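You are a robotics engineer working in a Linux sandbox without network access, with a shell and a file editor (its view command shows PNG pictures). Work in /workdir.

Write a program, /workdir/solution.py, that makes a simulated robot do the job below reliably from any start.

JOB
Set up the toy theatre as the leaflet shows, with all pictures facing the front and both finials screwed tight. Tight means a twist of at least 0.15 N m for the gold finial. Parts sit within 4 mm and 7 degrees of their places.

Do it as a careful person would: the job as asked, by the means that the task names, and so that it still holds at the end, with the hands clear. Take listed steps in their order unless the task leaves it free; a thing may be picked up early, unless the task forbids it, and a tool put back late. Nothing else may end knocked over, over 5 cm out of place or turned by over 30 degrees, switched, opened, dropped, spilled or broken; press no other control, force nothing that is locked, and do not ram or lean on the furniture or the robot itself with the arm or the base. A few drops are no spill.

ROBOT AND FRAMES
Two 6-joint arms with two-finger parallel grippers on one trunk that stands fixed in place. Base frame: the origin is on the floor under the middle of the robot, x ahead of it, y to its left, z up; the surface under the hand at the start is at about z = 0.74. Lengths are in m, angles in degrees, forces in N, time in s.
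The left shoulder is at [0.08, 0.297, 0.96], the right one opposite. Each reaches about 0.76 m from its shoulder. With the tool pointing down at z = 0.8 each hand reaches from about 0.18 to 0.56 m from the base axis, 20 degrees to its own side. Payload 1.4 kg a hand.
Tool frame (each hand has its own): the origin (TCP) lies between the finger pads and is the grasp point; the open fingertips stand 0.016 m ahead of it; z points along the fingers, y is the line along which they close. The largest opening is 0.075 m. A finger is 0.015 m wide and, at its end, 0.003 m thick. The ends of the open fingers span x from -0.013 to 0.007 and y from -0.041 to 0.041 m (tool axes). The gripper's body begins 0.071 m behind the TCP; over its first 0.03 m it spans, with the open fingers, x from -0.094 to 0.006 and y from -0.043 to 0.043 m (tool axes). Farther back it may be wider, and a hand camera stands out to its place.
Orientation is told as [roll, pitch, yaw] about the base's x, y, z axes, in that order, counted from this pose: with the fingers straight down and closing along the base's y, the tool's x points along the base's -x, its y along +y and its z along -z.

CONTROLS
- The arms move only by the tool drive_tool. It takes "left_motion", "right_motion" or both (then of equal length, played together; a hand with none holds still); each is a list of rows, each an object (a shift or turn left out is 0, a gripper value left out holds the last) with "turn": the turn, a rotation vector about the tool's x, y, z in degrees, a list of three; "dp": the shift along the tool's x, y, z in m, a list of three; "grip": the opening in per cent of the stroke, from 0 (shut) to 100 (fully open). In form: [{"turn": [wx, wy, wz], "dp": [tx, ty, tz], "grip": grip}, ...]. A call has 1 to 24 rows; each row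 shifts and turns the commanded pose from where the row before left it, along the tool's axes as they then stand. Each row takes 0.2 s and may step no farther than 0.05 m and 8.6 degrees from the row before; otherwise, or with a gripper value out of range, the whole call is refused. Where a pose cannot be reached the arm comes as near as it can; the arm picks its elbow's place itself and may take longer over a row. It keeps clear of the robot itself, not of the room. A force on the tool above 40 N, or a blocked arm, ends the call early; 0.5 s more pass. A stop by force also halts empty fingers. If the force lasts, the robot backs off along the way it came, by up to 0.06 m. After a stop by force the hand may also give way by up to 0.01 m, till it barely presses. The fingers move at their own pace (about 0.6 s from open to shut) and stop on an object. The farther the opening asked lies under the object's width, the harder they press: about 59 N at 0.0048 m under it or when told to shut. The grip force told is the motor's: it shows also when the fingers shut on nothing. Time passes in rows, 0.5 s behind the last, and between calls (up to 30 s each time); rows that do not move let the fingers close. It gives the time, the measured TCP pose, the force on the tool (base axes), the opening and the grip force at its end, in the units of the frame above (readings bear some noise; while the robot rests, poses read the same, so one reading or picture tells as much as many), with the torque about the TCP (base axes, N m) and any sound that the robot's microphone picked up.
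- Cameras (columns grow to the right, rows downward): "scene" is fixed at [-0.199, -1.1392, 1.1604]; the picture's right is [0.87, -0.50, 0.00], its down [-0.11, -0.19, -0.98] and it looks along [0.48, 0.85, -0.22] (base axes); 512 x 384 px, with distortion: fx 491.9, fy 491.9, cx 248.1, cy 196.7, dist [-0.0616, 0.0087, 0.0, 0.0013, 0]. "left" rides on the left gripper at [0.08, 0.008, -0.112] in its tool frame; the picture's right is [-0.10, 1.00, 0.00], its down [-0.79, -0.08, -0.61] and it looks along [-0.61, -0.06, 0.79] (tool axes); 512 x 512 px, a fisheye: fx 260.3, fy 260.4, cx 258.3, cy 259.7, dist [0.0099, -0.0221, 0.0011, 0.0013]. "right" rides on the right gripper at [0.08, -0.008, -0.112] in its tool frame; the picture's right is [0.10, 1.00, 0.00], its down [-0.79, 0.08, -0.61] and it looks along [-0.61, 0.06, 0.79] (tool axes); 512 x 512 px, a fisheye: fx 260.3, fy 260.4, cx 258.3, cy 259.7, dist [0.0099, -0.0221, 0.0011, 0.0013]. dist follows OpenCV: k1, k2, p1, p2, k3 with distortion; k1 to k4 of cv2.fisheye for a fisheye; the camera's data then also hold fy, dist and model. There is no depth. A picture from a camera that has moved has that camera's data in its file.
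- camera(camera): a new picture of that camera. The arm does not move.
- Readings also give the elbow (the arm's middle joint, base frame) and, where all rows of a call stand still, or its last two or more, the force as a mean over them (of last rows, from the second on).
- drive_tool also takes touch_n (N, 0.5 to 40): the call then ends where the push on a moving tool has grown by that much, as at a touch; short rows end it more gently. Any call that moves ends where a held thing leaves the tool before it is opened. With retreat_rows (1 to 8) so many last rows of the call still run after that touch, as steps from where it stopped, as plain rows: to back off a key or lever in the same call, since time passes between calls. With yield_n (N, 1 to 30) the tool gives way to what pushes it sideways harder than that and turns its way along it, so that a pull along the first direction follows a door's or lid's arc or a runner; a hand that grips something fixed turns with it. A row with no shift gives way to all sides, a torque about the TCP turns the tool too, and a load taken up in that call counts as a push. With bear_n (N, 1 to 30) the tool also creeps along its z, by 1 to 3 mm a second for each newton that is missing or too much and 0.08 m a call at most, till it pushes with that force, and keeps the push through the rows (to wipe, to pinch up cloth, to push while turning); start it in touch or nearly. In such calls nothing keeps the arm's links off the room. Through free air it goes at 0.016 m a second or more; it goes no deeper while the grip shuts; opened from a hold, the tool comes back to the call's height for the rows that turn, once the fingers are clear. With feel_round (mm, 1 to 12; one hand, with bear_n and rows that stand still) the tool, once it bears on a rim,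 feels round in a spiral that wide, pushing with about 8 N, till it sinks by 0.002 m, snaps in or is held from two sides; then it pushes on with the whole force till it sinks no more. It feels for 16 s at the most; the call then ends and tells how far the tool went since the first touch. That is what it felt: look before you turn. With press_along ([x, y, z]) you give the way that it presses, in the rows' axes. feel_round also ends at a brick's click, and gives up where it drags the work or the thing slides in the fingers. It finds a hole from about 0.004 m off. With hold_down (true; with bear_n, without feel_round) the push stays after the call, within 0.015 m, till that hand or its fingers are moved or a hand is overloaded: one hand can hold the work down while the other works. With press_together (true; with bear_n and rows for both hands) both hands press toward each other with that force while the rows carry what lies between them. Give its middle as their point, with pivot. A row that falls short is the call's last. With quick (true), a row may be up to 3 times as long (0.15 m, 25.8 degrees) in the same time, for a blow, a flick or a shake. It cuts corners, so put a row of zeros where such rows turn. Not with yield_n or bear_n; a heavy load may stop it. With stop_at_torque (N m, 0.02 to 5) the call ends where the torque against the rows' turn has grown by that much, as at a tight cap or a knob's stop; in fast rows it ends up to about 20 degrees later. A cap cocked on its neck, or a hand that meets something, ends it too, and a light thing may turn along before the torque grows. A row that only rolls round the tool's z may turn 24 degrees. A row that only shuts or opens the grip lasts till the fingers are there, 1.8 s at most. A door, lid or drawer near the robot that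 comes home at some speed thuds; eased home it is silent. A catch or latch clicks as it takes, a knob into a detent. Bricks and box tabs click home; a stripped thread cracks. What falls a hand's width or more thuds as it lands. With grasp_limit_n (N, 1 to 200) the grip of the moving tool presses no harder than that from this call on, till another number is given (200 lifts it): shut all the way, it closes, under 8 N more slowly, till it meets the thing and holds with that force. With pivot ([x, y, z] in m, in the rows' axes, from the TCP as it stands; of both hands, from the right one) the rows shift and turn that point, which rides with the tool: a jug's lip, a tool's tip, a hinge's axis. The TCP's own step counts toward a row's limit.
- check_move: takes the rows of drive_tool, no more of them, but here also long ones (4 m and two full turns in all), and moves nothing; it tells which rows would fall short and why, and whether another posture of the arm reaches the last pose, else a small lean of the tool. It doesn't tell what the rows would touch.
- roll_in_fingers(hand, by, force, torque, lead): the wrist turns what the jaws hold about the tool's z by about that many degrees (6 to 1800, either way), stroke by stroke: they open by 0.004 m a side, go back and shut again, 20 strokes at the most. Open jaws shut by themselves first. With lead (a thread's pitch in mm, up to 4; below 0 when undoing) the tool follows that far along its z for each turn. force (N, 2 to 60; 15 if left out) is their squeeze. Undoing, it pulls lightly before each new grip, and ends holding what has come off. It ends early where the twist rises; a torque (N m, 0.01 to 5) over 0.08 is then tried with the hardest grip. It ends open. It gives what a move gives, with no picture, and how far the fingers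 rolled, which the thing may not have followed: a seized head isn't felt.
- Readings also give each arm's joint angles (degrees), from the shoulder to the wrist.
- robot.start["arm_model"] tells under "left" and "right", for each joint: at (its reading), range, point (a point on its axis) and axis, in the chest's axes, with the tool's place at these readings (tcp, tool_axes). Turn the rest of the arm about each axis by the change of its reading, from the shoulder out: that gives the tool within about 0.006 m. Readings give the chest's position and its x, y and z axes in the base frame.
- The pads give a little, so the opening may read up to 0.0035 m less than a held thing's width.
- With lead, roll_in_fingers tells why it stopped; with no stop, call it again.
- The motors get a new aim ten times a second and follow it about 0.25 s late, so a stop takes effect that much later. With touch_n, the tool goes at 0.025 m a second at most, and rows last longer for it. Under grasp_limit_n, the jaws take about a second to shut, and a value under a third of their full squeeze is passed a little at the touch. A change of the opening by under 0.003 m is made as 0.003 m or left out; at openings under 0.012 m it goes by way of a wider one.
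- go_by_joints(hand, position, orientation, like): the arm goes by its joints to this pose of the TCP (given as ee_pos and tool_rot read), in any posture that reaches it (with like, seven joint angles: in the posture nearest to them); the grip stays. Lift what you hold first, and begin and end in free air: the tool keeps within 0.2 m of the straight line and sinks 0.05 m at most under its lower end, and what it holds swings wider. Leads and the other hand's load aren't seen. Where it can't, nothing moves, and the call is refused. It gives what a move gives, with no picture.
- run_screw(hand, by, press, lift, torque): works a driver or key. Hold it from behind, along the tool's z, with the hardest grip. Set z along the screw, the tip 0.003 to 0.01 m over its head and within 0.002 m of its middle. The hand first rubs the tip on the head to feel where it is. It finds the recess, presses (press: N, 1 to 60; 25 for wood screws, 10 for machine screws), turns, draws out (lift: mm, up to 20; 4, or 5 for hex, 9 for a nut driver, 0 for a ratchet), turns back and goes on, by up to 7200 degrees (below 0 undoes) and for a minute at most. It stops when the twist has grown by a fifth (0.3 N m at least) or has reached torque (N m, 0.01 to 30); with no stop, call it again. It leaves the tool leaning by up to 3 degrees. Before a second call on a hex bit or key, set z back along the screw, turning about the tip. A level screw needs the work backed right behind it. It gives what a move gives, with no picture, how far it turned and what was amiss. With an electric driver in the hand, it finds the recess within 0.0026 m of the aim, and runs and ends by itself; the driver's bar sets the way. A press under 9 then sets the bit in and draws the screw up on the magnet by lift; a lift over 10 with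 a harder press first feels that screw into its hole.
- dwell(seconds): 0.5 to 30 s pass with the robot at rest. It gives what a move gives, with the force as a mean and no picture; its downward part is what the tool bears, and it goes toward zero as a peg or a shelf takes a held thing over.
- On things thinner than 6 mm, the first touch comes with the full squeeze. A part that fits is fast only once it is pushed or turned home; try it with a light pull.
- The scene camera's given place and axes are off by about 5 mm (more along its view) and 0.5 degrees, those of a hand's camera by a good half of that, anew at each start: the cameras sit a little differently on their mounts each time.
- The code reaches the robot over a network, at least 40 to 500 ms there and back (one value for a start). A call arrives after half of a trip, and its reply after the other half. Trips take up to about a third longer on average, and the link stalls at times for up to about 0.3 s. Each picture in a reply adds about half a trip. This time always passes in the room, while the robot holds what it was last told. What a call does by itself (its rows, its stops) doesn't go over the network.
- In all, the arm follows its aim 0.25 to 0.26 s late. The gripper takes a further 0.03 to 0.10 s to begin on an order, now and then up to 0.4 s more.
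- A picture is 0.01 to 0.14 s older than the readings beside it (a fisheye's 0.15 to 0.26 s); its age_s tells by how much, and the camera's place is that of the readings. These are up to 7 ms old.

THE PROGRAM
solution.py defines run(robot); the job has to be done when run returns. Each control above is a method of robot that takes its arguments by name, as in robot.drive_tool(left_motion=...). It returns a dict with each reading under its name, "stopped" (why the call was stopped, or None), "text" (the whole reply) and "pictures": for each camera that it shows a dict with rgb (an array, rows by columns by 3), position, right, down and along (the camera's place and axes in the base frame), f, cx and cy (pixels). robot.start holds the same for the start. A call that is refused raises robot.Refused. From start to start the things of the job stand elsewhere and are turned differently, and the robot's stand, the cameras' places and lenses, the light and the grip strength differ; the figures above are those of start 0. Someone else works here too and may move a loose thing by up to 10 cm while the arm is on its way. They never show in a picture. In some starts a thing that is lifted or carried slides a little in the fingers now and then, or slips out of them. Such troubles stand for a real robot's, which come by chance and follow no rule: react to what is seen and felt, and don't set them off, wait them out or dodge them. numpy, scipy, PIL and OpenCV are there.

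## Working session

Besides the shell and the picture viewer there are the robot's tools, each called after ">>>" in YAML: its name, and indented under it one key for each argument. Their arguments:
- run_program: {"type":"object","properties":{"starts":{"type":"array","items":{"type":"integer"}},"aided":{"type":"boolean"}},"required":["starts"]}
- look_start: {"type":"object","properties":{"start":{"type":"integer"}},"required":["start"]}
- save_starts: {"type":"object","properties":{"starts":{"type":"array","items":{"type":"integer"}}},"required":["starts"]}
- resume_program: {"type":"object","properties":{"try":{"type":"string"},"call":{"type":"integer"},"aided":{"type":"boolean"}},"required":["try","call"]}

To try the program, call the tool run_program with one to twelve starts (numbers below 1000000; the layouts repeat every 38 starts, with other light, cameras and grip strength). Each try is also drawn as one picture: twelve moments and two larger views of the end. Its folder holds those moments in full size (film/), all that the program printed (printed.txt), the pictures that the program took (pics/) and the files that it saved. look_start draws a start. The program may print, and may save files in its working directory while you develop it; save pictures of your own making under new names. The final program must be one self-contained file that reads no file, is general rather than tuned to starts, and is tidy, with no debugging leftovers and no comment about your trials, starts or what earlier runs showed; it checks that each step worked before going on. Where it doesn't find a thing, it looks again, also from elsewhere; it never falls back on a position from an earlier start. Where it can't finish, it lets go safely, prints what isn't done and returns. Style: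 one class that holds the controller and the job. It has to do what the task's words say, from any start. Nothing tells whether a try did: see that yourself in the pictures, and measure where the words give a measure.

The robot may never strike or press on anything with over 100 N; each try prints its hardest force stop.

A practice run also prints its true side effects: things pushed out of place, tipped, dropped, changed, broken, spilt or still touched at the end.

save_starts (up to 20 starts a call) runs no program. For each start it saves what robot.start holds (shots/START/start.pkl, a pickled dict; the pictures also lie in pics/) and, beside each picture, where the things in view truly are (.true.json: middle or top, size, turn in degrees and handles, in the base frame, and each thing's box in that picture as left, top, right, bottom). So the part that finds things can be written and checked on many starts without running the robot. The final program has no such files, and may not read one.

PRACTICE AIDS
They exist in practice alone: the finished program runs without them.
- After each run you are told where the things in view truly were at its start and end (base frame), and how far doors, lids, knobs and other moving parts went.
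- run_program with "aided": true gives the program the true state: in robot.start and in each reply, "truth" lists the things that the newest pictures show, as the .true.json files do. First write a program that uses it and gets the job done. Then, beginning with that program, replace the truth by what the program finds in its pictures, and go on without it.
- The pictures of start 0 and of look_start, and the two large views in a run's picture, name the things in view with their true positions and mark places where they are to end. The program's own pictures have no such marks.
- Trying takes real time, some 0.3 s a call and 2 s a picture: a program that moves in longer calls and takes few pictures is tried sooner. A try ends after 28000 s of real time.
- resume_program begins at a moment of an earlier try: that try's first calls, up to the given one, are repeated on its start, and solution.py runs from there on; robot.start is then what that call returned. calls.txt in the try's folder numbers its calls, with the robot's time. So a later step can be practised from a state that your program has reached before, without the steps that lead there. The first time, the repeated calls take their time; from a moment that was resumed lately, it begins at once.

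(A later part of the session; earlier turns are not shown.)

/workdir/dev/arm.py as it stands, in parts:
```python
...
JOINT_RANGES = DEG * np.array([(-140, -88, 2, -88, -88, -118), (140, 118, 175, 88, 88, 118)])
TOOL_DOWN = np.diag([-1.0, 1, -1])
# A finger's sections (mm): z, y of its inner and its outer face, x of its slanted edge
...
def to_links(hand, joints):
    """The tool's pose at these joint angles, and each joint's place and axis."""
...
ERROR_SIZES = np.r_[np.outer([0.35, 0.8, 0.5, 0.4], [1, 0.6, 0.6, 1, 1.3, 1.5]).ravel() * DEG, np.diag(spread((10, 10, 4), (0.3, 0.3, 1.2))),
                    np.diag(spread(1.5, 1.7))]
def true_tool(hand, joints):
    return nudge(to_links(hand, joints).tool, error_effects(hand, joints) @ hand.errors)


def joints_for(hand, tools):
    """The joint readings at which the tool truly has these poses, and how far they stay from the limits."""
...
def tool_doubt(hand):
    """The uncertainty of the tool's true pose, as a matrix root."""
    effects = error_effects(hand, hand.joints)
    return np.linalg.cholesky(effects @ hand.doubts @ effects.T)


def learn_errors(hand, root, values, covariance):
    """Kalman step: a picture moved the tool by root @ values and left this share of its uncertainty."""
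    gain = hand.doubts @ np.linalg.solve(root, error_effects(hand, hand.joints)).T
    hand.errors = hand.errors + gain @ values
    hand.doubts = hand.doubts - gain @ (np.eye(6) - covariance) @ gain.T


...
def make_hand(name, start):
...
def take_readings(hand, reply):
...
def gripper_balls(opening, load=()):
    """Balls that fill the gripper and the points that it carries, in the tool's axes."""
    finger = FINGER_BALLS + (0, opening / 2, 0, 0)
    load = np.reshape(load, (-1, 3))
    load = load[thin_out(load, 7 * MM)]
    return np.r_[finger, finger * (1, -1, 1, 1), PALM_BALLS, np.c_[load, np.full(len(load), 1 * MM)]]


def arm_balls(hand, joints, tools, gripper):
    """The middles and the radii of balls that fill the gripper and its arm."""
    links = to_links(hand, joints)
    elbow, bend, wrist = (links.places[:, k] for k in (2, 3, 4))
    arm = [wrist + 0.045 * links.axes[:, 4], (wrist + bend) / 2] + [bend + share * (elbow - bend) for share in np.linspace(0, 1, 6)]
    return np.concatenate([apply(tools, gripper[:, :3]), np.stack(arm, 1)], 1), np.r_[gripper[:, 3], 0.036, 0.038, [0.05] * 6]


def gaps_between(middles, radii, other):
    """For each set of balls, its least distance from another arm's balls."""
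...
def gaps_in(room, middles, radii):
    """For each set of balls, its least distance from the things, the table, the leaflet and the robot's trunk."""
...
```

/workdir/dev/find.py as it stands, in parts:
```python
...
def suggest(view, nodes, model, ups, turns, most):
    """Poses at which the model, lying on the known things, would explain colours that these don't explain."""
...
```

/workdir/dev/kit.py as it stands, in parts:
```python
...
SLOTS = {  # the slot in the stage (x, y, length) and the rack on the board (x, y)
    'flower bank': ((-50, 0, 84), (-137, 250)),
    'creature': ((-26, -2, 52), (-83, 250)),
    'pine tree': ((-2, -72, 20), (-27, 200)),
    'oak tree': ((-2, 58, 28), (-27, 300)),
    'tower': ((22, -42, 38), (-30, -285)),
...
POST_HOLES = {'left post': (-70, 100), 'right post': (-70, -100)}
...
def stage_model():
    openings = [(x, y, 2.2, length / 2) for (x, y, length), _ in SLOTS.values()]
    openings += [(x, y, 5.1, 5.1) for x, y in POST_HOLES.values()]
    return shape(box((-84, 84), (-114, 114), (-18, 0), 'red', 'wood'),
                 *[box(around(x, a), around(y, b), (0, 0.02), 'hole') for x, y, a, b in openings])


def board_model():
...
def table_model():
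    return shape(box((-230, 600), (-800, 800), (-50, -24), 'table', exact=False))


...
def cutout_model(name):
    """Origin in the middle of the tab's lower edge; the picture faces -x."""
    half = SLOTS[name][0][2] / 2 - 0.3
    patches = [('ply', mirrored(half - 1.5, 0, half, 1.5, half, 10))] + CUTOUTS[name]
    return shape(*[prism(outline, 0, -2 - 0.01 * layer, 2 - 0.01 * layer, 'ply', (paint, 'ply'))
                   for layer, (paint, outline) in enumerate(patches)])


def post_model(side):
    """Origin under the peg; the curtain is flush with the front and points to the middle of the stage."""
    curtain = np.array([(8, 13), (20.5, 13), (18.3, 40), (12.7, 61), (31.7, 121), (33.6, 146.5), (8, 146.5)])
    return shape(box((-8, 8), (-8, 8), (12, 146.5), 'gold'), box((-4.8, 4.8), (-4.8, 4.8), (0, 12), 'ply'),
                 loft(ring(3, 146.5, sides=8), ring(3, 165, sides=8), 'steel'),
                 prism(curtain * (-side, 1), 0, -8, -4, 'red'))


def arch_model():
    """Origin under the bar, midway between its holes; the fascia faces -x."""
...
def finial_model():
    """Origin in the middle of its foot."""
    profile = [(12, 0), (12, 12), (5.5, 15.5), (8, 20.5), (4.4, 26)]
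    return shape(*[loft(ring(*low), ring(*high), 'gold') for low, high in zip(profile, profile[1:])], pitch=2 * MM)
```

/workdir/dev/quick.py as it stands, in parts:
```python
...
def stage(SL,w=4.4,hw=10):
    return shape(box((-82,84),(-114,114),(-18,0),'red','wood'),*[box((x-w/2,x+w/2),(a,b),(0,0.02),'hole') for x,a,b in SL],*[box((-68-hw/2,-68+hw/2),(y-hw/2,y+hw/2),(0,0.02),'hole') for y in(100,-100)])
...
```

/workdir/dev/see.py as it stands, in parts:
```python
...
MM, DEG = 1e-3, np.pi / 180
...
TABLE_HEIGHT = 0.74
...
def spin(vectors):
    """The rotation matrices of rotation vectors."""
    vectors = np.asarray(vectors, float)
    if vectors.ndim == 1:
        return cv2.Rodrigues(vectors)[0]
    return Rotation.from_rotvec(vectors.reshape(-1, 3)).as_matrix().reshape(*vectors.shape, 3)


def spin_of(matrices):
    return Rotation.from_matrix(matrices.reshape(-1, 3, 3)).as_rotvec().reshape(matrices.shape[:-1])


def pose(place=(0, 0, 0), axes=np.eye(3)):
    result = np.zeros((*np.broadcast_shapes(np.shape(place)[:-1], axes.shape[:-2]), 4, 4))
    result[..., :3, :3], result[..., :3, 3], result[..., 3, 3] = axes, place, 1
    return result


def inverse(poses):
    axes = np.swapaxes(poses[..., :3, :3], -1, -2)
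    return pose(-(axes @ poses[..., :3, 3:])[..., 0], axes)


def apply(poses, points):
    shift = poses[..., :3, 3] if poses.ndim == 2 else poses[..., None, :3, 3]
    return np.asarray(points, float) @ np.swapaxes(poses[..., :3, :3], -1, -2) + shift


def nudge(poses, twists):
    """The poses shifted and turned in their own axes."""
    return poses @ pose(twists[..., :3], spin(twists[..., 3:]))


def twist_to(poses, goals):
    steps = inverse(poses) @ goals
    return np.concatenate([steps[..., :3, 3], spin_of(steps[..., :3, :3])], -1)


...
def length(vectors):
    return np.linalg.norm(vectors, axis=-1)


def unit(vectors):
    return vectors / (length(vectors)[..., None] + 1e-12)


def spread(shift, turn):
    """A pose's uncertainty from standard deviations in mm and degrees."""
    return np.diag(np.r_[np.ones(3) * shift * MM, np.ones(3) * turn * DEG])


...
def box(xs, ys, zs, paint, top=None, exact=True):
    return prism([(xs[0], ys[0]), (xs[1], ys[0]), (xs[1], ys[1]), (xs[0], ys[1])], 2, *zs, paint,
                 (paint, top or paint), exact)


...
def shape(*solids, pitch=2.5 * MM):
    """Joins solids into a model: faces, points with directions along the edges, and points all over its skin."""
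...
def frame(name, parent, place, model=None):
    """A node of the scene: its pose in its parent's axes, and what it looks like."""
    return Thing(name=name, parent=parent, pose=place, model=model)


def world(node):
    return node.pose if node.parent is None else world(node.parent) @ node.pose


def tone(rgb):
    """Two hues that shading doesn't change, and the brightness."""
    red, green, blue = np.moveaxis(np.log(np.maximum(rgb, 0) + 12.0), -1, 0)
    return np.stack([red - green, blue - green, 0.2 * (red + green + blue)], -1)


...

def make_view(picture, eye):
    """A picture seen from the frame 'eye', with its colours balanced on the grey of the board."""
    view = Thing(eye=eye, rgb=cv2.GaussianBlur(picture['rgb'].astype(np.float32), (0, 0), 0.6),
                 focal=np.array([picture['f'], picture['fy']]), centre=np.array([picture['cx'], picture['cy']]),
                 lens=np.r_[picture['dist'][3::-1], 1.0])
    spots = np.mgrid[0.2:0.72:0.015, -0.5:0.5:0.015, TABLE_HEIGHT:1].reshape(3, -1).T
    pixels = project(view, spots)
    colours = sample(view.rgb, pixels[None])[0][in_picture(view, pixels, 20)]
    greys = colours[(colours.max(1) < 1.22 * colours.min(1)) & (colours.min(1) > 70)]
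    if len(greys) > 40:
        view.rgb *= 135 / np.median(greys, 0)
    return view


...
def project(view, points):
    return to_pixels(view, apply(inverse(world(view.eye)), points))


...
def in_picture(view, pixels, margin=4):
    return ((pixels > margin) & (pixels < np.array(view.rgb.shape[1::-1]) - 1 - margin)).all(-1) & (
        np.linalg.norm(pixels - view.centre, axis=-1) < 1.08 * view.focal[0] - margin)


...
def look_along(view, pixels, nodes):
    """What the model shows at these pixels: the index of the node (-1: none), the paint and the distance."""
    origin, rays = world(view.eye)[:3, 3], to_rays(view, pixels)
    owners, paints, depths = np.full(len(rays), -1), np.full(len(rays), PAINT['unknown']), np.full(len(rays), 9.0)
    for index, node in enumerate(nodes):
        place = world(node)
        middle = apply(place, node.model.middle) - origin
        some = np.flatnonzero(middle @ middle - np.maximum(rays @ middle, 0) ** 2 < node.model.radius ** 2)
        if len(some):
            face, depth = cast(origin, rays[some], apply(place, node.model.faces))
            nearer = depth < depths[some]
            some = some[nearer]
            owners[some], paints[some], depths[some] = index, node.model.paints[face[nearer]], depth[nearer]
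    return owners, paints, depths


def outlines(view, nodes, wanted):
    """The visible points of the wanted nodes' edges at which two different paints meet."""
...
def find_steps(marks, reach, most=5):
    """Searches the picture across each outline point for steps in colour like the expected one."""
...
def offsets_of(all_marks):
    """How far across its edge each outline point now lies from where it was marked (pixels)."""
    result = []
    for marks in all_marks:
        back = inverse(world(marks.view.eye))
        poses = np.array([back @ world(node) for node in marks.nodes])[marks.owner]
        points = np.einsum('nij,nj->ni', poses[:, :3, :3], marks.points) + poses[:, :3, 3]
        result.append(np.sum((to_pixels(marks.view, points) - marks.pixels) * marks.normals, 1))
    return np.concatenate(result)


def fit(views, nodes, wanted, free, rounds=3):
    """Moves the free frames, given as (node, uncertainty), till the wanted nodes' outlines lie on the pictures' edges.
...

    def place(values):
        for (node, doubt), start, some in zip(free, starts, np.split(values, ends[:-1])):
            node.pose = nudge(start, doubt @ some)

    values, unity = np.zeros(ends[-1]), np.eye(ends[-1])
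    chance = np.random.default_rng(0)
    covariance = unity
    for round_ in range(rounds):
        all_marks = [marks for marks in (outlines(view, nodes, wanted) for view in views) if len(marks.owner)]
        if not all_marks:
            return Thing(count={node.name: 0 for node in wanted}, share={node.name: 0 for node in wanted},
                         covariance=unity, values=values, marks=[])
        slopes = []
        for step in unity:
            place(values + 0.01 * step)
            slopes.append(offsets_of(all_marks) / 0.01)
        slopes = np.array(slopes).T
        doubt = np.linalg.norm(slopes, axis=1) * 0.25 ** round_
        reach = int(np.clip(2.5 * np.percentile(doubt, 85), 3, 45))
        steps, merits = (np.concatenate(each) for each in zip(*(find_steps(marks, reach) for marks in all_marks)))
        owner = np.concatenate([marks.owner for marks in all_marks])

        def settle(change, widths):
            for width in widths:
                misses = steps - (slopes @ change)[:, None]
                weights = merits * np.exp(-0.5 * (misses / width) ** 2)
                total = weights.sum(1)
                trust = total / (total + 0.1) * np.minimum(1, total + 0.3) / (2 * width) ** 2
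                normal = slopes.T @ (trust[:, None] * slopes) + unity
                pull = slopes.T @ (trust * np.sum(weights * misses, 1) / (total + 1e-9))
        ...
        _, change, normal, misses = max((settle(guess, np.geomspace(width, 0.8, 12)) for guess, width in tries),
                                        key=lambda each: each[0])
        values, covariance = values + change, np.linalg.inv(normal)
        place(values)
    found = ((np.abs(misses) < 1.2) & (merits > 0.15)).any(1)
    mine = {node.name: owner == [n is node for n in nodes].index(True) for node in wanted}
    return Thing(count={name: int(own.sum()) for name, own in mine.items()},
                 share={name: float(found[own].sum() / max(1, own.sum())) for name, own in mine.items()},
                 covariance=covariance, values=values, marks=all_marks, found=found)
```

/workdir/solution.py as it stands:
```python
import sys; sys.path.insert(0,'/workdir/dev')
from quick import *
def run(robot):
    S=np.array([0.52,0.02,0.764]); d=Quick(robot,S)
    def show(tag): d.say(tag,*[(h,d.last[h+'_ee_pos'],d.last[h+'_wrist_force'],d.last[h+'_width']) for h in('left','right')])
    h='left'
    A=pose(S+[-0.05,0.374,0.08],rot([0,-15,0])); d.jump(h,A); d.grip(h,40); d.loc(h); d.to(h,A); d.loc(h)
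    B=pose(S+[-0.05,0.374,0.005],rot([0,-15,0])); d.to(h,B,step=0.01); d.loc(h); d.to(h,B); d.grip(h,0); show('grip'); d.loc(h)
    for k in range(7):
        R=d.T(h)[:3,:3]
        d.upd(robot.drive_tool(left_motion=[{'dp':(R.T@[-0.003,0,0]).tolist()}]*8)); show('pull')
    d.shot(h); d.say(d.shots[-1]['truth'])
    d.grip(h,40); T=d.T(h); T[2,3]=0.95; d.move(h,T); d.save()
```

```bash
cd /workdir && python - <<'E'
s=open('dev/see.py').read()
s=s.replace("def make_view(picture, eye):","def make_view(picture, eye, blinds=()):").replace('''"""A picture seen from the frame 'eye', with its colours balanced on the grey of the board."""
    view = Thing(eye=eye, rgb''','''"""A picture taken from the frame 'eye', with its colours balanced on the grey of the board."""
    view = Thing(eye=eye, blinds=list(blinds), rgb''')
s=s.replace("for index, node in enumerate(nodes):\n        place = world(node)","for index, node in enumerate(nodes + view.blinds):\n        place = world(node)")
s=s.replace('''def tone(rgb):''','''def attach(node, parent):
    node.parent, node.pose = parent, inverse(world(parent)) @ world(node)


def frozen(node):
    return frame(node.name, None, world(node), node.model)


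def spread_about(node, shift, turn, axes=np.eye(3)):
    """A node's uncertainty along these world axes, turning about its middle."""
    local = world(node)[:3, :3].T @ axes
    return np.block([[local, np.cross(node.model.middle, local.T).T], [0 * local, local]]) @ spread(shift, turn)


def tone(rgb):''')
open('dev/see.py','w').write(s)
E
cat > dev/job.py <<'E'
from find import *


# ---------------------------------------------------------------- the controller and the job

class TheatreBuilder:
    def __init__(self, robot):
        self.robot = robot
        self.chance = np.random.default_rng(0)
        self.hands = [make_hand(name, robot.start) for name in ('left', 'right')]
        self.left, self.right = self.hands
        self.board = frame('board', None, pose((0.6, 0, TABLE_HEIGHT + 24 * MM)), board_model())
        self.stage = frame('stage', self.board, pose(), stage_model())
        self.table = frame('table', self.board, pose(), table_model())
        self.parts = make_parts()
        self.optics = {}

    def other(self, hand):
        return self.right if hand is self.left else self.left

    def nodes(self):
        return [self.board, self.stage, self.table] + [part for part in self.parts if part.parent is not None]

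    # ------------------------------------------------------------ moving

    def call(self, control, **arguments):
        reply = getattr(self.robot, control)(**arguments)
        for hand in self.hands:
            take_readings(hand, reply)
        return reply

    def drive(self, hand, reads, **options):
        """Moves the hand on through these poses as it reads them; says why it stopped short, if it did."""
        steps = twist_to(np.concatenate([hand.read[None], reads[:-1]]), reads)
        rows = [{'dp': step[:3].tolist(), 'turn': (step[3:] / DEG).tolist()} for step in steps]
        for start in range(0, len(rows), 24):
            reply = self.call('drive_tool', **{hand.name + '_motion': rows[start:start + 24]}, **options)
            if reply['stopped']:
                return reply['stopped']

    def move(self, hand, goal, step=0.012, **options):
        """Moves the tool along a straight line to a true pose."""
        twist = twist_to(hand.read, to_links(hand, joints_for(hand, goal)[0]).tool)
        count = int(max(length(twist[:3]) / step, length(twist[3:]) / (step * 4))) + 1
        return self.drive(hand, nudge(hand.read, np.arange(1, count + 1)[:, None] / count * twist), **options)

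    def set_opening(self, hand, opening):
        self.call('drive_tool', **{hand.name + '_motion': [{'grip': float(np.clip(opening / 0.075, 0, 1) * 100)}]})

    def room(self, without=()):
        """What the arms have to keep clear of."""
        skins = [apply(world(node), node.model.skin) for node in self.nodes()
                 if node is not self.table and not any(node is each for each in (*without, *(h.held for h in self.hands)))]
        skin = np.concatenate(skins)
        return Thing(board=self.board.pose, things=cKDTree(skin[skin[:, 2] > TABLE_HEIGHT + 5 * MM], balanced_tree=False))

    def balls(self, hand):
        """Balls that fill the gripper and what it holds."""
        return gripper_balls(hand.opening, apply(inverse(hand.tool.pose) @ world(hand.held), hand.held.model.skin)
                             if hand.held else ())

    def body(self, hand):
        return arm_balls(hand, hand.joints[None], hand.tool.pose[None], self.balls(hand))

    def route(self, hand, goal):
        """Joint angles along a free way to the true pose; None if there is none."""
        room, gripper, other = self.room(), self.balls(hand), self.body(self.other(hand))
        ends = np.array([hand.joints, joints_for(hand, goal)[0]])
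        tips = true_tool(hand, ends)[:, :3, 3]

        def gaps(joints):
            balls = arm_balls(hand, joints, true_tool(hand, joints), gripper)
            return np.minimum(gaps_in(room, *balls), gaps_between(*balls, other) - 0.012)

        end_gaps = gaps(ends)

        def free(joints):
            near = end_gaps + 0.3 * cdist(true_tool(hand, joints)[:, :3, 3], tips) - 1.5 * MM
            return gaps(joints) > np.minimum(0.02, near.min(1))

        def between(first, second):
            return np.linspace(first, second, int(length((second - first) * JOINT_LEVERS) / 0.01) + 3)

        stops = ends
        blocked = set()
        for wander in (0, 0.05, 0.08, 0.12, 0.16):
            if wander:
                tools = true_tool(hand, ends[0] + np.clip(self.chance.uniform(-0.3, 1.3, (150, 1)), 0, 1) * (ends[1] - ends[0]))
                tools = nudge(tools, np.c_[np.zeros((150, 3)), self.chance.normal(0, 3 * wander, (150, 3))])
                tools[:, :3, 3] += self.chance.normal((-0.3, 0, 1), 0.7, (150, 3)) * wander
                joints, spare = joints_for(hand, tools)
                joints = joints[spare > 3 * DEG][:50]
                stops = np.r_[stops, joints[free(joints)]] if len(joints) else stops
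            costs = cdist(stops * JOINT_LEVERS, stops * JOINT_LEVERS) + 0.03
            for first, second in blocked:
                costs[first, second] = costs[second, first] = 0
            for _ in range(60):
                way, before = [1], dijkstra(costs, indices=0, return_predecessors=True)[1]
                while way[0] > 0:
                    way.insert(0, before[way[0]])
                if way[0] < 0:
                    break
                legs = [(first, second, between(stops[first], stops[second])) for first, second in zip(way, way[1:])]
                closed = next(((first, second) for first, second, joints in legs
                               if not (free(joints[1::4]).all() and free(joints).all())), None)
                if closed is None:
                    return np.concatenate([joints for _, _, joints in legs])
                blocked.add(closed)
                costs[closed] = costs[closed[::-1]] = 0

    def travel(self, hand, goal):
        """Takes the tool round all known things to a true pose; says whether it got there."""
        way = self.route(hand, goal)
        if way is None:
            return False
        steps = twist_to(*(to_links(hand, joints).tool for joints in (way[:-1], way[1:])))
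        rows = np.r_[0, np.cumsum(np.max([length(steps[:, :3]) / 0.04, length(steps[:, 3:]) / (7.5 * DEG),
                                          np.abs(np.diff(way, axis=0)).max(1) / (9 * DEG)], 0) + 1e-9)]
        count = int(rows[-1]) + 3
        pace = np.minimum(1, 0.38 * np.minimum(np.arange(count) + 1, count - np.arange(count)))
        joints = np.array([np.interp(np.cumsum(pace) / pace.sum() * rows[-1], rows, angles) for angles in way.T]).T
        return not self.drive(hand, to_links(hand, joints).tool)

    # ------------------------------------------------------------ looking

    def view_of(self, hand, picture):
        blinds = [node for each in self.hands for node in (each.tool, *each.fingers)]
        self.optics[hand.name] = view = make_view(picture, hand.eye, blinds)
        view.hand = hand
        return view

    def snap(self, hand):
        return self.view_of(hand, self.robot.camera(camera=hand.name)['pictures'][hand.name])

    def align(self, views, loose=(), stage_doubt=(0.5, 0.2)):
        """Fits the hands that took the views, the stage and the loose nodes (node, uncertainty) to the pictures.

        The result tells whether the pictures bore the fit out; if not, nothing is changed."""
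        shift, turn = stage_doubt
        free = [(view.hand.tool, tool_doubt(view.hand)) for view in views]
        free += [(self.stage, spread(shift, turn)[:, [0, 1, 5]]), *loose]
        before = [node.pose for node, _ in free]
        wanted = [self.board, self.stage] + [node for node, _ in loose if node is not self.board]
        result = fit(views, self.nodes(), wanted, free)
        result.good = all(count > 80 and share > 0.45 for count, share in result.by_view)
        if not result.good:
            for (node, _), place in zip(free, before):
                node.pose = place
            return result
        for k, view in enumerate(views):
            own = slice(6 * k, 6 * k + 6)
            learn_errors(view.hand, free[k][1], result.values[own], result.covariance[own, own])
        return result

    def keep(self, view):
        """The view as it stays when the hands move on."""
        return Thing(**{**vars(view), 'eye': frozen(view.eye), 'blinds': [frozen(node) for node in view.blinds]})

    def aim(self, hand, points, distance, elevation, apart=(), avoid=()):
        """Takes the hand to where its camera sees the points from about this distance and elevation.

        It prefers directions that differ from those of the cameras 'apart', and leaves room for the arms 'avoid'."""
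        target = points.mean(0)
        azimuths, slopes, offs, rolls, ranges = (each.ravel() for each in np.meshgrid(
            np.arange(-120, 121, 15) * DEG, np.arange(25, 86, 12) * DEG, np.array([12, 24, 36]) * DEG,
            np.array([-30, 0, 30]) * DEG, distance * np.array([1, 1.25, 1.6])))
        sights = spin(azimuths[:, None] * Z) @ spin(slopes[:, None] * Y)
        cameras = pose(target - ranges[:, None] * sights[:, :, 0], sights @ spin(rolls[:, None] * X)
                       @ spin(-offs[:, None] * Y) @ np.c_[Y, Z, X])
        tools = cameras @ inverse(hand.eye.pose)
        joints, spare = joints_for(hand, tools)
        costs = (((slopes - elevation) / (25 * DEG)) ** 2 + ((offs - 22 * DEG) / (22 * DEG)) ** 2 + 0.4 * np.abs(rolls)
                 + 4 * np.log(ranges / distance) + 1.5 * length((joints - hand.joints) * JOINT_LEVERS))
        for place in apart:
            costs += 2.5 * np.exp(-(length(sights[:, :, 0] - unit(target - place)) / 0.6) ** 2)
        order = np.argsort(costs)
        order = order[spare[order] > 5 * DEG]
        room, gripper, resting_at, offers = self.room(), self.balls(hand), hand.tool.pose, []
        lens = self.optics[hand.name]
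        for some in np.split(order, range(30, len(order), 30)):
            if len(some) == 0 or len(offers) > 2 and costs[some[0]] > sorted(offers)[0][0]:
                break
            balls = arm_balls(hand, joints[some], tools[some], gripper)
            gaps = np.min([gaps_in(room, *balls)] + [gaps_between(*balls, arm) - 0.025
                                                      for arm in (self.body(self.other(hand)), *avoid)], 0)
            for k in some[gaps > 0.024]:
                hand.tool.pose = tools[k]
                pixels = project(lens, points)
                depths = look_along(lens, pixels, self.nodes())[2]
                seen = in_picture(lens, pixels, 15) & (depths > length(points - cameras[k, :3, 3]) - 0.025)
                offers.append((costs[k] + 6 * (1 - seen.mean()), k))
        hand.tool.pose = resting_at
        return any(self.travel(hand, tools[k]) for _, k in sorted(offers)[:3])

    def look(self, hands, loose=(), stage_doubt=(0.5, 0.2)):
        """Takes pictures and fits the scene to them; a fit that fails is tried again with more doubt about the arms."""
        for _ in range(3):
            views = [self.snap(hand) for hand in hands]
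            result = self.align(views, loose, stage_doubt)
            if result.good:
                break
            for hand in hands:
                hand.doubts = hand.doubts + np.diag(ERROR_SIZES ** 2) / 4
            stage_doubt = (stage_doubt[0] + 3, stage_doubt[1] + 1)
        result.views = [self.keep(view) for view in views]
        return result

    # ------------------------------------------------------------ finding things

    def lock_on_board(self, views):
        """Finds the board with the stage in the views; says whether it did."""
        floor = frame('floor', None, pose(TABLE_HEIGHT * Z), shape(box((150, 900), (-700, 700), (5, 6), 'table', exact=False)))
        patch = shape(box((-84, 84), (-114, 114), (0, 18), 'red', 'wood'), box((-120, 120), (-150, 150), (0, 0.1), 'board'))
        guesses = [(score, place, view) for view in views
                   for score, place in suggest(view, [floor], patch, [Z], np.arange(-30, 31, 6) * DEG, 2)]
        before = self.board.pose
        for _, place, view in sorted(guesses, key=lambda each: -each[0]):
            self.board.pose = place @ pose(18 * MM * Z)
            for doubt in (2, 0.5):
                free = [(view.hand.tool, doubt * tool_doubt(view.hand)), (self.board, doubt * spread(10, 2.5)[:, [0, 1, 5]])]
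                result = fit([view], self.nodes(), [self.board, self.stage], free)
            for hand in self.hands:
                hand.tool.pose = true_tool(hand, hand.joints)
            if result.share['stage'] > 0.55 and result.share['board'] > 0.45 and any(
                    self.align(some, [(self.board, spread(15, 2)[:, [0, 1, 5]])]).good for some in (views, [view])):
                return True
        self.board.pose = before
        return False

    def find_board(self):
        views = [self.view_of(hand, self.robot.start['pictures'][hand.name]) for hand in self.hands]
        for view in views:
            fit([view], view.hand.fingers, view.hand.fingers, [(view.eye, spread(3, 0.3))])
        if self.lock_on_board(views):
            return True
        for hand in self.hands:
            self.set_opening(hand, 0)
        for x, y in ((0.33, 0.2), (0.38, 0.14), (0.27, 0.3)):
            for hand in self.hands:
                self.travel(hand, pose((x, y * hand.side, TABLE_HEIGHT + 0.24), spin(-15 * DEG * Y) @ TOOL_DOWN))
            if self.lock_on_board([self.snap(hand) for hand in self.hands]):
                return True
        return False

    def survey(self):
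        views = []
        for hand in self.hands:
            self.set_opening(hand, 0)
        for hand, xs, ys in ((self.right, (-190, 0), (-420, -180)), (self.right, (0, 190), (-420, -180)),
                             (self.left, (-200, 150), (-150, 100))):
            points = apply(self.board.pose, np.mgrid[xs[0]:xs[1]:5j, ys[0]:ys[1]:5j, -15:0:1j].reshape(3, -1).T * MM)
            if self.aim(hand, points, 0.29, 70 * DEG, [view.eye.pose[:3, 3] for view in views]):
                views += self.look([hand]).views
        return views

    def build(self):
        if not self.find_board():
            return
        for part in self.parts:
            if part.kind == 'cutout':
                part.parent, part.pose = self.board, part.homes[0]
        self.views = self.survey()


def run(robot):
    TheatreBuilder(robot).build()
E
python - <<'E'
s=open('dev/see.py').read()
s=s.replace("""        all_marks = [marks for marks in (outlines(view, nodes, wanted) for view in views) if len(marks.owner)]
        if not all_marks:
            return Thing(count={node.name: 0 for node in wanted}, share={node.name: 0 for node in wanted},
                         covariance=unity, values=values, marks=[])
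""","""        all_marks = [outlines(view, nodes, wanted) for view in views]
        owner = np.concatenate([marks.owner for marks in all_marks])
        found = np.zeros(len(owner), bool)
        if len(owner) == 0:
            break
""").replace("""for marks in all_marks)))
        owner = np.concatenate([marks.owner for marks in all_marks])
""","""for marks in all_marks
                                                                if len(marks.owner))))
""").replace("""        place(values)
    found = ((np.abs(misses) < 1.2) & (merits > 0.15)).any(1)
""","""        place(values)
        found = ((np.abs(misses) < 1.2) & (merits > 0.15)).any(1)
    by_view = np.split(found, np.cumsum([len(marks.owner) for marks in all_marks])[:-1])
""").replace("covariance=covariance, values=values, marks=all_marks, found=found)","by_view=[(len(some), some.sum() / max(1, len(some))) for some in by_view],\n                 covariance=covariance, values=values)")
open('dev/see.py','w').write(s)
a=open('dev/arm.py').read()
a=a.replace("TOOL_DOWN =","JOINT_LEVERS = np.array([0.5, 0.5, 0.45, 0.3, 0.25, 0.15])\nTOOL_DOWN =")
open('dev/arm.py','w').write(a)
k=open('dev/kit.py').read()
k+='''

def make_parts():
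    """The parts in the order of the leaflet, with their usual places on the board and their places on the stage."""
    def part(name, kind, model, homes, place, ups):
        return Thing(name=name, kind=kind, model=model, homes=homes, place=place, ups=ups, parent=None, pose=None, done=False)

    def at(*place, turn=0):
        return pose(np.array(place) * MM, spin(turn * DEG * Z))

    parts = [part(name, 'cutout', cutout_model(name), [at(*rack, -18)], at(x, y, -10), [-X, X])
             for name, ((x, y, _), rack) in SLOTS.items()]
    parts += [part(name, 'post', post_model(np.sign(y)), [at(75, -275 + 45 * np.sign(y), -18)], at(x, y, -12),
                   [-X, X, -np.sign(y) * Y]) for name, (x, y) in POST_HOLES.items()]
    parts += [part('arch', 'arch', arch_model(), [at(-25, -172, 2, turn=-90)], at(-70, 0, 134.5),
                   [spin(tilt * DEG * Y) @ Z for tilt in (-35, -90, 90, 150)])]
    parts += [part(name.replace('post', 'finial'), 'finial', finial_model(), [], at(x, y, 142.5), [Z])
              for name, (x, y) in POST_HOLES.items()]
    return parts
'''
open('dev/kit.py','w').write(k)
E
cat > dev/harness.py <<'E'
# development only: logs, overlays and checkpoints round the builder
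import pickle as _pk, time as _time, os as _os, traceback as _tb
np.set_printoptions(precision=1, suppress=True, linewidth=200)
_K = np.r_[[1e3] * 3, [1 / DEG] * 3]
_log = None
def say(*a):
    global _log
    _log = _log or open('log.txt', 'w'); print(*a, file=_log, flush=True)
def _overlay(view, nodes, wanted):
    im = cv2.resize(np.clip(255 * (view.rgb.clip(0) / 255) ** 0.85, 0, 255).astype(np.uint8), None, fx=2, fy=2, interpolation=cv2.INTER_CUBIC)
    m = outlines(view, nodes, wanted)
    if len(m.owner):
        st, me = find_steps(m, 3); f = ((abs(st) < 1.2) & (me > 0.15)).any(1)
        for p, g in zip(m.pixels, f):
            c = ((p + 0.5) * 2 - 0.5) * 16; cv2.circle(im, (int(c[0]), int(c[1])), 12, (0, 255, 0) if g else (255, 0, 255), -1, cv2.LINE_AA, 4)
    return im[..., ::-1]
class Spy:
    def __init__(s, robot): s.r = robot; s.start = robot.start; s.Refused = getattr(robot, 'Refused', Exception); s.n = 0; s.t = 0; s.calls = []
    def __getattr__(s, name):
        def f(**kw):
            r = getattr(s.r, name)(**kw); s.n += 1; s.t = r.get('time', s.t)
            s.calls.append((s.n, name, kw, {k: v for k, v in r.items() if k not in ('pictures', 'text')}))
            extra = [l for l in r['text'].split('\n') if l and not l.startswith(('left_', 'right_', 'chest', 'time', 'left joints', 'right joints'))] if name != 'camera' else []
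            if r['stopped'] or extra: say(f'   #{s.n} {name} !', r['stopped'], extra)
            return r
        return f
class Dev(TheatreBuilder):
    depth = 0; QUIET = ('other', 'nodes', 'call', 'room', 'balls', 'body', 'view_of', 'snap', 'keep', 'drive', 'route', 'align', 'look')
    def __init__(s, robot):
        super().__init__(Spy(robot)); s.lessons = []; _os.makedirs('ov', exist_ok=True)
    def align(s, views, loose=(), *a, **kw):
        before = [v.hand.tool.pose for v in views] + [s.stage.pose] + [n.pose for n, _ in loose]; t = _time.time()
        r = super().align(views, loose, *a, **kw)
        after = [v.hand.tool.pose for v in views] + [s.stage.pose] + [n.pose for n, _ in loose]
        say('  ' * s.depth + f'#{s.robot.n} align', 'ok' if r.good else 'BAD', f'{_time.time()-t:.1f}s', [(c, round(float(x), 2)) for c, x in r.by_view], {k: (r.count[k], round(x, 2)) for k, x in r.share.items() if k != 'board'},
            *[f'{n}{twist_to(x, y) * _K}' for n, x, y in zip([v.hand.name[0] for v in views] + ['st'] + ['pt'] * 9, before, after) if n != 'st' or np.abs(twist_to(x, y) * _K).max() > 0.25])
        for k, v in enumerate(views):
            n = s.robot.n - len(views) + 1 + k
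            cv2.imwrite(f'ov/{n:03d}_{v.hand.name}.jpg', _overlay(v, s.nodes(), [x for x in s.nodes() if x is not s.table]))
            root = np.eye(6)
            s.lessons.append(dict(n=n, hand=v.hand.name, good=r.good, joints=v.hand.joints, read=v.hand.read, tool=v.hand.tool.pose, before=before[k], eye=v.hand.eye.pose, opening=v.hand.opening, held=v.hand.held and v.hand.held.name,
                                  poses={x.name: world(x) for x in s.nodes() + v.blinds}, by_view=r.by_view[k]))
        return r
    def checkpoint(s, tag):
        _pk.dump({k: v for k, v in vars(s).items() if k not in ('robot', 'lessons')}, open(f'state_{s.robot.n:03d}.pkl', 'wb')); say(f'== checkpoint {s.robot.n} {tag} t={s.robot.t}')
def _short(x):
    if isinstance(x, Thing): return getattr(x, 'name', 'thing')
    if isinstance(x, np.ndarray): return str(x[:3, 3] * 1e3) if x.shape == (4, 4) else str(x) if x.size < 7 else 'array'
    if isinstance(x, (list, tuple)): return '[' + ','.join(_short(y) for y in x[:4]) + ']'
    return f'{x:.4g}' if isinstance(x, float) else str(x)
def _wrap(name):
    def f(s, *a, **kw):
        t = _time.time(); big = name not in ('move', 'set_opening', 'travel')
        if big: say('  ' * s.depth + f'#{s.robot.n} > {name}', *map(_short, a))
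        s.depth += 1
        try: r = getattr(TheatreBuilder, name)(s, *a, **kw)
        finally: s.depth -= 1
        more = ''
        if not big: h = a[0]; more = f'F{h.force} w{h.opening*1e3:.1f}' + (f' err{np.r_[(h.tool.pose[:3,3]-a[1][:3,3])*1e3, spin_of(h.tool.pose[:3,:3]@a[1][:3,:3].T)/DEG]}' if name != 'set_opening' else '')
        say('  ' * s.depth + f'#{s.robot.n} < {name}', *(() if big else map(_short, a)), '->', _short(r), f'{_time.time()-t:.1f}s', more); return r
    return f
for _n, _f in list(vars(TheatreBuilder).items()):
    if callable(_f) and not _n.startswith('_') and _n not in Dev.QUIET: setattr(Dev, _n, _wrap(_n))
def run(robot):
    d = Dev(robot); t = _time.time()
    try: dev_main(d)
    except Exception: say(_tb.format_exc()); print(_tb.format_exc()[-600:])
    finally:
        _pk.dump((d.lessons, d.robot.calls), open('record.pkl', 'wb')); d.checkpoint('end'); print(f'real {_time.time()-t:.0f}s')
def restore(d, path):
    vars(d).update(_pk.load(open(path, 'rb'))); d.depth = 0; d.robot.n = int(path[-7:-4])
E
cat > build.py <<'E'
import sys,re
def body(n): return re.sub(r'^from (see|kit|arm|find|plan|job) import \*\n+','',open(f'/workdir/dev/{n}.py').read(),flags=re.M).strip('\n')
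import os
src='\n\n\n'.join(body(n) for n in('see','kit','arm','find','plan','job') if os.path.exists(f'/workdir/dev/{n}.py'))+'\n'
if len(sys.argv)>1:
    main=open(sys.argv[1]).read() if os.path.exists(sys.argv[1]) else 'def dev_main(d): d.build()\n'
    src+='\n\n'+open('/workdir/dev/harness.py').read()+main
open('/workdir/solution.py','w').write(src); compile(src,'solution.py','exec')
E
python build.py dev
```

```text
Traceback (most recent call last):
  File "/workdir/build.py", line 6, in <module>
    main=open(sys.argv[1]).read() if os.path.exists(sys.argv[1]) else 'def dev_main(d): d.build()\n'
         ~~~~^^^^^^^^^^^^^
IsADirectoryError: [Errno 21] Is a directory: 'dev'
```

>>> run_program:
  starts: [2]

```text
start 2: the program ran to its end; ended at 26 s after 20 calls; force stops 0; side effects: none; picture: runs/011_start2/film.png
truly, at the start (base frame, m): flower bank cutout middle [0.383, 0.27, 0.765], turned -90.0 degrees; creature cutout middle [0.437, 0.269, 0.796], turned -90.0 degrees; oak tree cutout middle [0.493, 0.32, 0.804], turned -90.0 degrees; pine tree cutout middle [0.493, 0.22, 0.8], turned -90.0 degrees; tower cutout middle [0.49, -0.265, 0.81], turned -90.0 degrees; mountain cutout middle [0.551, 0.27, 0.791], turned -90.0 degrees; night sky cutout middle [0.609, 0.27, 0.815], turned -90.0 degrees; left curtain post middle [0.392, -0.086, 0.754], turned -130.0 degrees; right curtain post middle [0.566, -0.336, 0.754], turned 61.0 degrees; theatre arch middle [0.495, -0.15, 0.774], turned -180.0 degrees; gold finial middle [0.4, -0.215, 0.759], turned -90.0 degrees; gold finial middle [0.4, -0.295, 0.759], turned -90.0 degrees; theatre parts board middle [0.495, 0.02, 0.752], turned -90.0 degrees; theatre stage middle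 [0.52, 0.02, 0.755], turned -90.0 degrees; folded red t-shirt middle [0.65, -0.515, 0.771], turned -89.0 degrees; folded red t-shirt middle [0.66, -0.511, 0.75], turned -91.0 degrees
truly, at the end (base frame, m): flower bank cutout middle [0.25, 0.246, 0.765], turned -79.0 degrees; creature cutout middle [0.303, 0.255, 0.796], turned -79.0 degrees; oak tree cutout middle [0.345, 0.316, 0.804], turned -79.0 degrees; pine tree cutout middle [0.368, 0.218, 0.8], turned -79.0 degrees; tower cutout middle [0.461, -0.258, 0.81], turned -79.0 degrees; mountain cutout middle [0.415, 0.279, 0.791], turned -79.0 degrees; night sky cutout middle [0.472, 0.29, 0.815], turned -79.0 degrees; left curtain post middle [0.329, -0.102, 0.754], turned -119.0 degrees; right curtain post middle [0.549, -0.314, 0.754], turned 71.0 degrees; theatre arch middle [0.443, -0.144, 0.774], turned -169.0 degrees; gold finial middle [0.363, -0.227, 0.759], turned -79.0 degrees; gold finial middle [0.379, -0.305, 0.759], turned -79.0 degrees; folded red t-shirt middle [0.65, -0.515, 0.771], turned -89.0 degrees; theatre parts board middle [0.409, 0.023, 0.752], turned -79.0 degrees; folded red t-shirt middle [0.66, -0.511, 0.75], turned -91.0 degrees; theatre stage middle [0.434, 0.028, 0.755], turned -79.0 degrees
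```

```bash
cd /workdir && sed -i 's/if os.path.exists(sys.argv\[1\]) else/if os.path.isfile(sys.argv[1]) else/' build.py && python build.py dev
cat > tmp/dry.py <<'E'
# a kinematic stand-in for the robot, to catch plain bugs: pictures are the start's
import sys,pickle,os,numpy as np
sys.path.insert(0,'/workdir'); os.makedirs('/tmp/dry',exist_ok=True); os.chdir('/tmp/dry')
import solution as S
class Fake:
    Refused=Exception
    def __init__(s,k): s.start=pickle.load(open(f'/workdir/shots/{k}/start.pkl','rb')); s.st={k:v for k,v in s.start.items() if k!='pictures'}; s.st['text']=''
    def camera(s,camera): return dict(pictures={camera:s.start['pictures'][camera]},text='',stopped=None)
    def drive_tool(s,**kw):
        for h in('left','right'):
            T=S.pose(s.st[h+'_ee_pos'],S.Rotation.from_euler('xyz',s.st[h+'_tool_rot'],degrees=True).as_matrix()@S.TOOL_DOWN)
            for r in kw.get(h+'_motion',[]):
                assert S.length(np.array(r.get('dp',[0,0,0])))<=0.05 and S.length(np.array(r.get('turn',[0,0,0])))<=8.6,r
                T=S.nudge(T,np.r_[r.get('dp',[0,0,0]),np.array(r.get('turn',[0,0,0]))*S.DEG])
                if 'grip' in r: s.st[h+'_width']=r['grip']*.00075
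            s.st[h+'_ee_pos']=T[:3,3]; s.st[h+'_tool_rot']=S.Rotation.from_matrix(T[:3,:3]@S.TOOL_DOWN).as_euler('xyz',degrees=True)
        return dict(s.st)
if __name__=='__main__': S.run(Fake(int(sys.argv[1]))); print(open('log.txt').read())
E
OMP_NUM_THREADS=1 python tmp/dry.py 2 | cut -c1-230 | head -40
```

```text
real 3s
#0 > build
  #0 > find_board
    #0 > lock_on_board [thing,thing]
      #0 align ok 0.3s [(1447, 0.55), (795, 0.66)] {'stage': (523, 0.92)} l[-4.6 -2.5  0.1 -0.2 -0.7 -2.4] r[31.7  3.   1.8 -0.2  3.   1.8] st[-0.3 -0.1  0.   0.   0.  -0. ] pt[22.2  8.8  0.   0.   0.   3. ]
    #0 < lock_on_board -> True 1.1s 
  #0 < find_board -> True 1.2s 
  #0 > survey
    #1 < set_opening left 0 -> None 0.0s F[ 0.4 -0.4  1.1] w0.0
    #2 < set_opening right 0 -> None 0.0s F[-0.6 -0.4 -0.1] w0.0
    #2 > aim right array 0.29 1.222 []
      #3 < travel right [ 364.5 -305.7  917.1] -> True 0.0s F[-0.6 -0.4 -0.1] w0.0 err[ 0.6  0.3  0.3  0.  -0.1  0. ]
    #3 < aim -> True 0.1s 
    #4 align BAD 0.1s [(1049, 0.06)] {'stage': (352, 0.06)} r[0. 0. 0. 0. 0. 0.]
    #5 align BAD 0.1s [(1049, 0.04)] {'stage': (340, 0.05)} r[0. 0. 0. 0. 0. 0.]
    #6 align BAD 0.2s [(1056, 0.05)] {'stage': (348, 0.07)} r[0. 0. 0. 0. 0. 0.]
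    #6 > aim right array 0.29 1.222 [[ 0.3 -0.4  1. ]]
      #7 < travel right [ 550.  -274.9  914.9] -> True 0.0s F[-0.6 -0.4 -0.1] w0.0 err[ 0.2  0.2  0.2  0.  -0.1  0. ]
    #7 < aim -> True 0.1s 
    #8 align BAD 0.1s [(437, 0.02)] {'stage': (0, 0.0)} r[0. 0. 0. 0. 0. 0.]
    #9 align BAD 0.1s [(434, 0.02)] {'stage': (0, 0.0)} r[0. 0. 0. 0. 0. 0.]
    #10 align BAD 0.1s [(433, 0.02)] {'stage': (0, 0.0)} r[0. 0. 0. 0. 0. 0.]
    #10 > aim left array 0.29 1.222 [[ 0.3 -0.4  1. ],[ 0.5 -0.2  1. ]]
      #11 < travel left [446.4  12.7 908.4] -> True 0.2s F[ 0.4 -0.4  1.1] w0.0 err[-0.3 -0.2 -0.1  0.   0.  -0.1]
    #11 < aim -> True 0.3s 
    #12 align BAD 0.2s [(981, 0.07)] {'stage': (637, 0.03)} l[0. 0. 0. 0. 0. 0.]
    #13 align BAD 0.2s [(1000, 0.08)] {'stage': (641, 0.05)} l[0. 0. 0. 0. 0. 0.]
    #14 align BAD 0.2s [(1072, 0.12)] {'stage': (707, 0.1)} l[0. 0. 0. 0. 0. 0.]
  #14 < survey -> [thing,thing,thing] 2.1s 
#14 < build -> None 3.4s 
== checkpoint 14 end t=0.0
```

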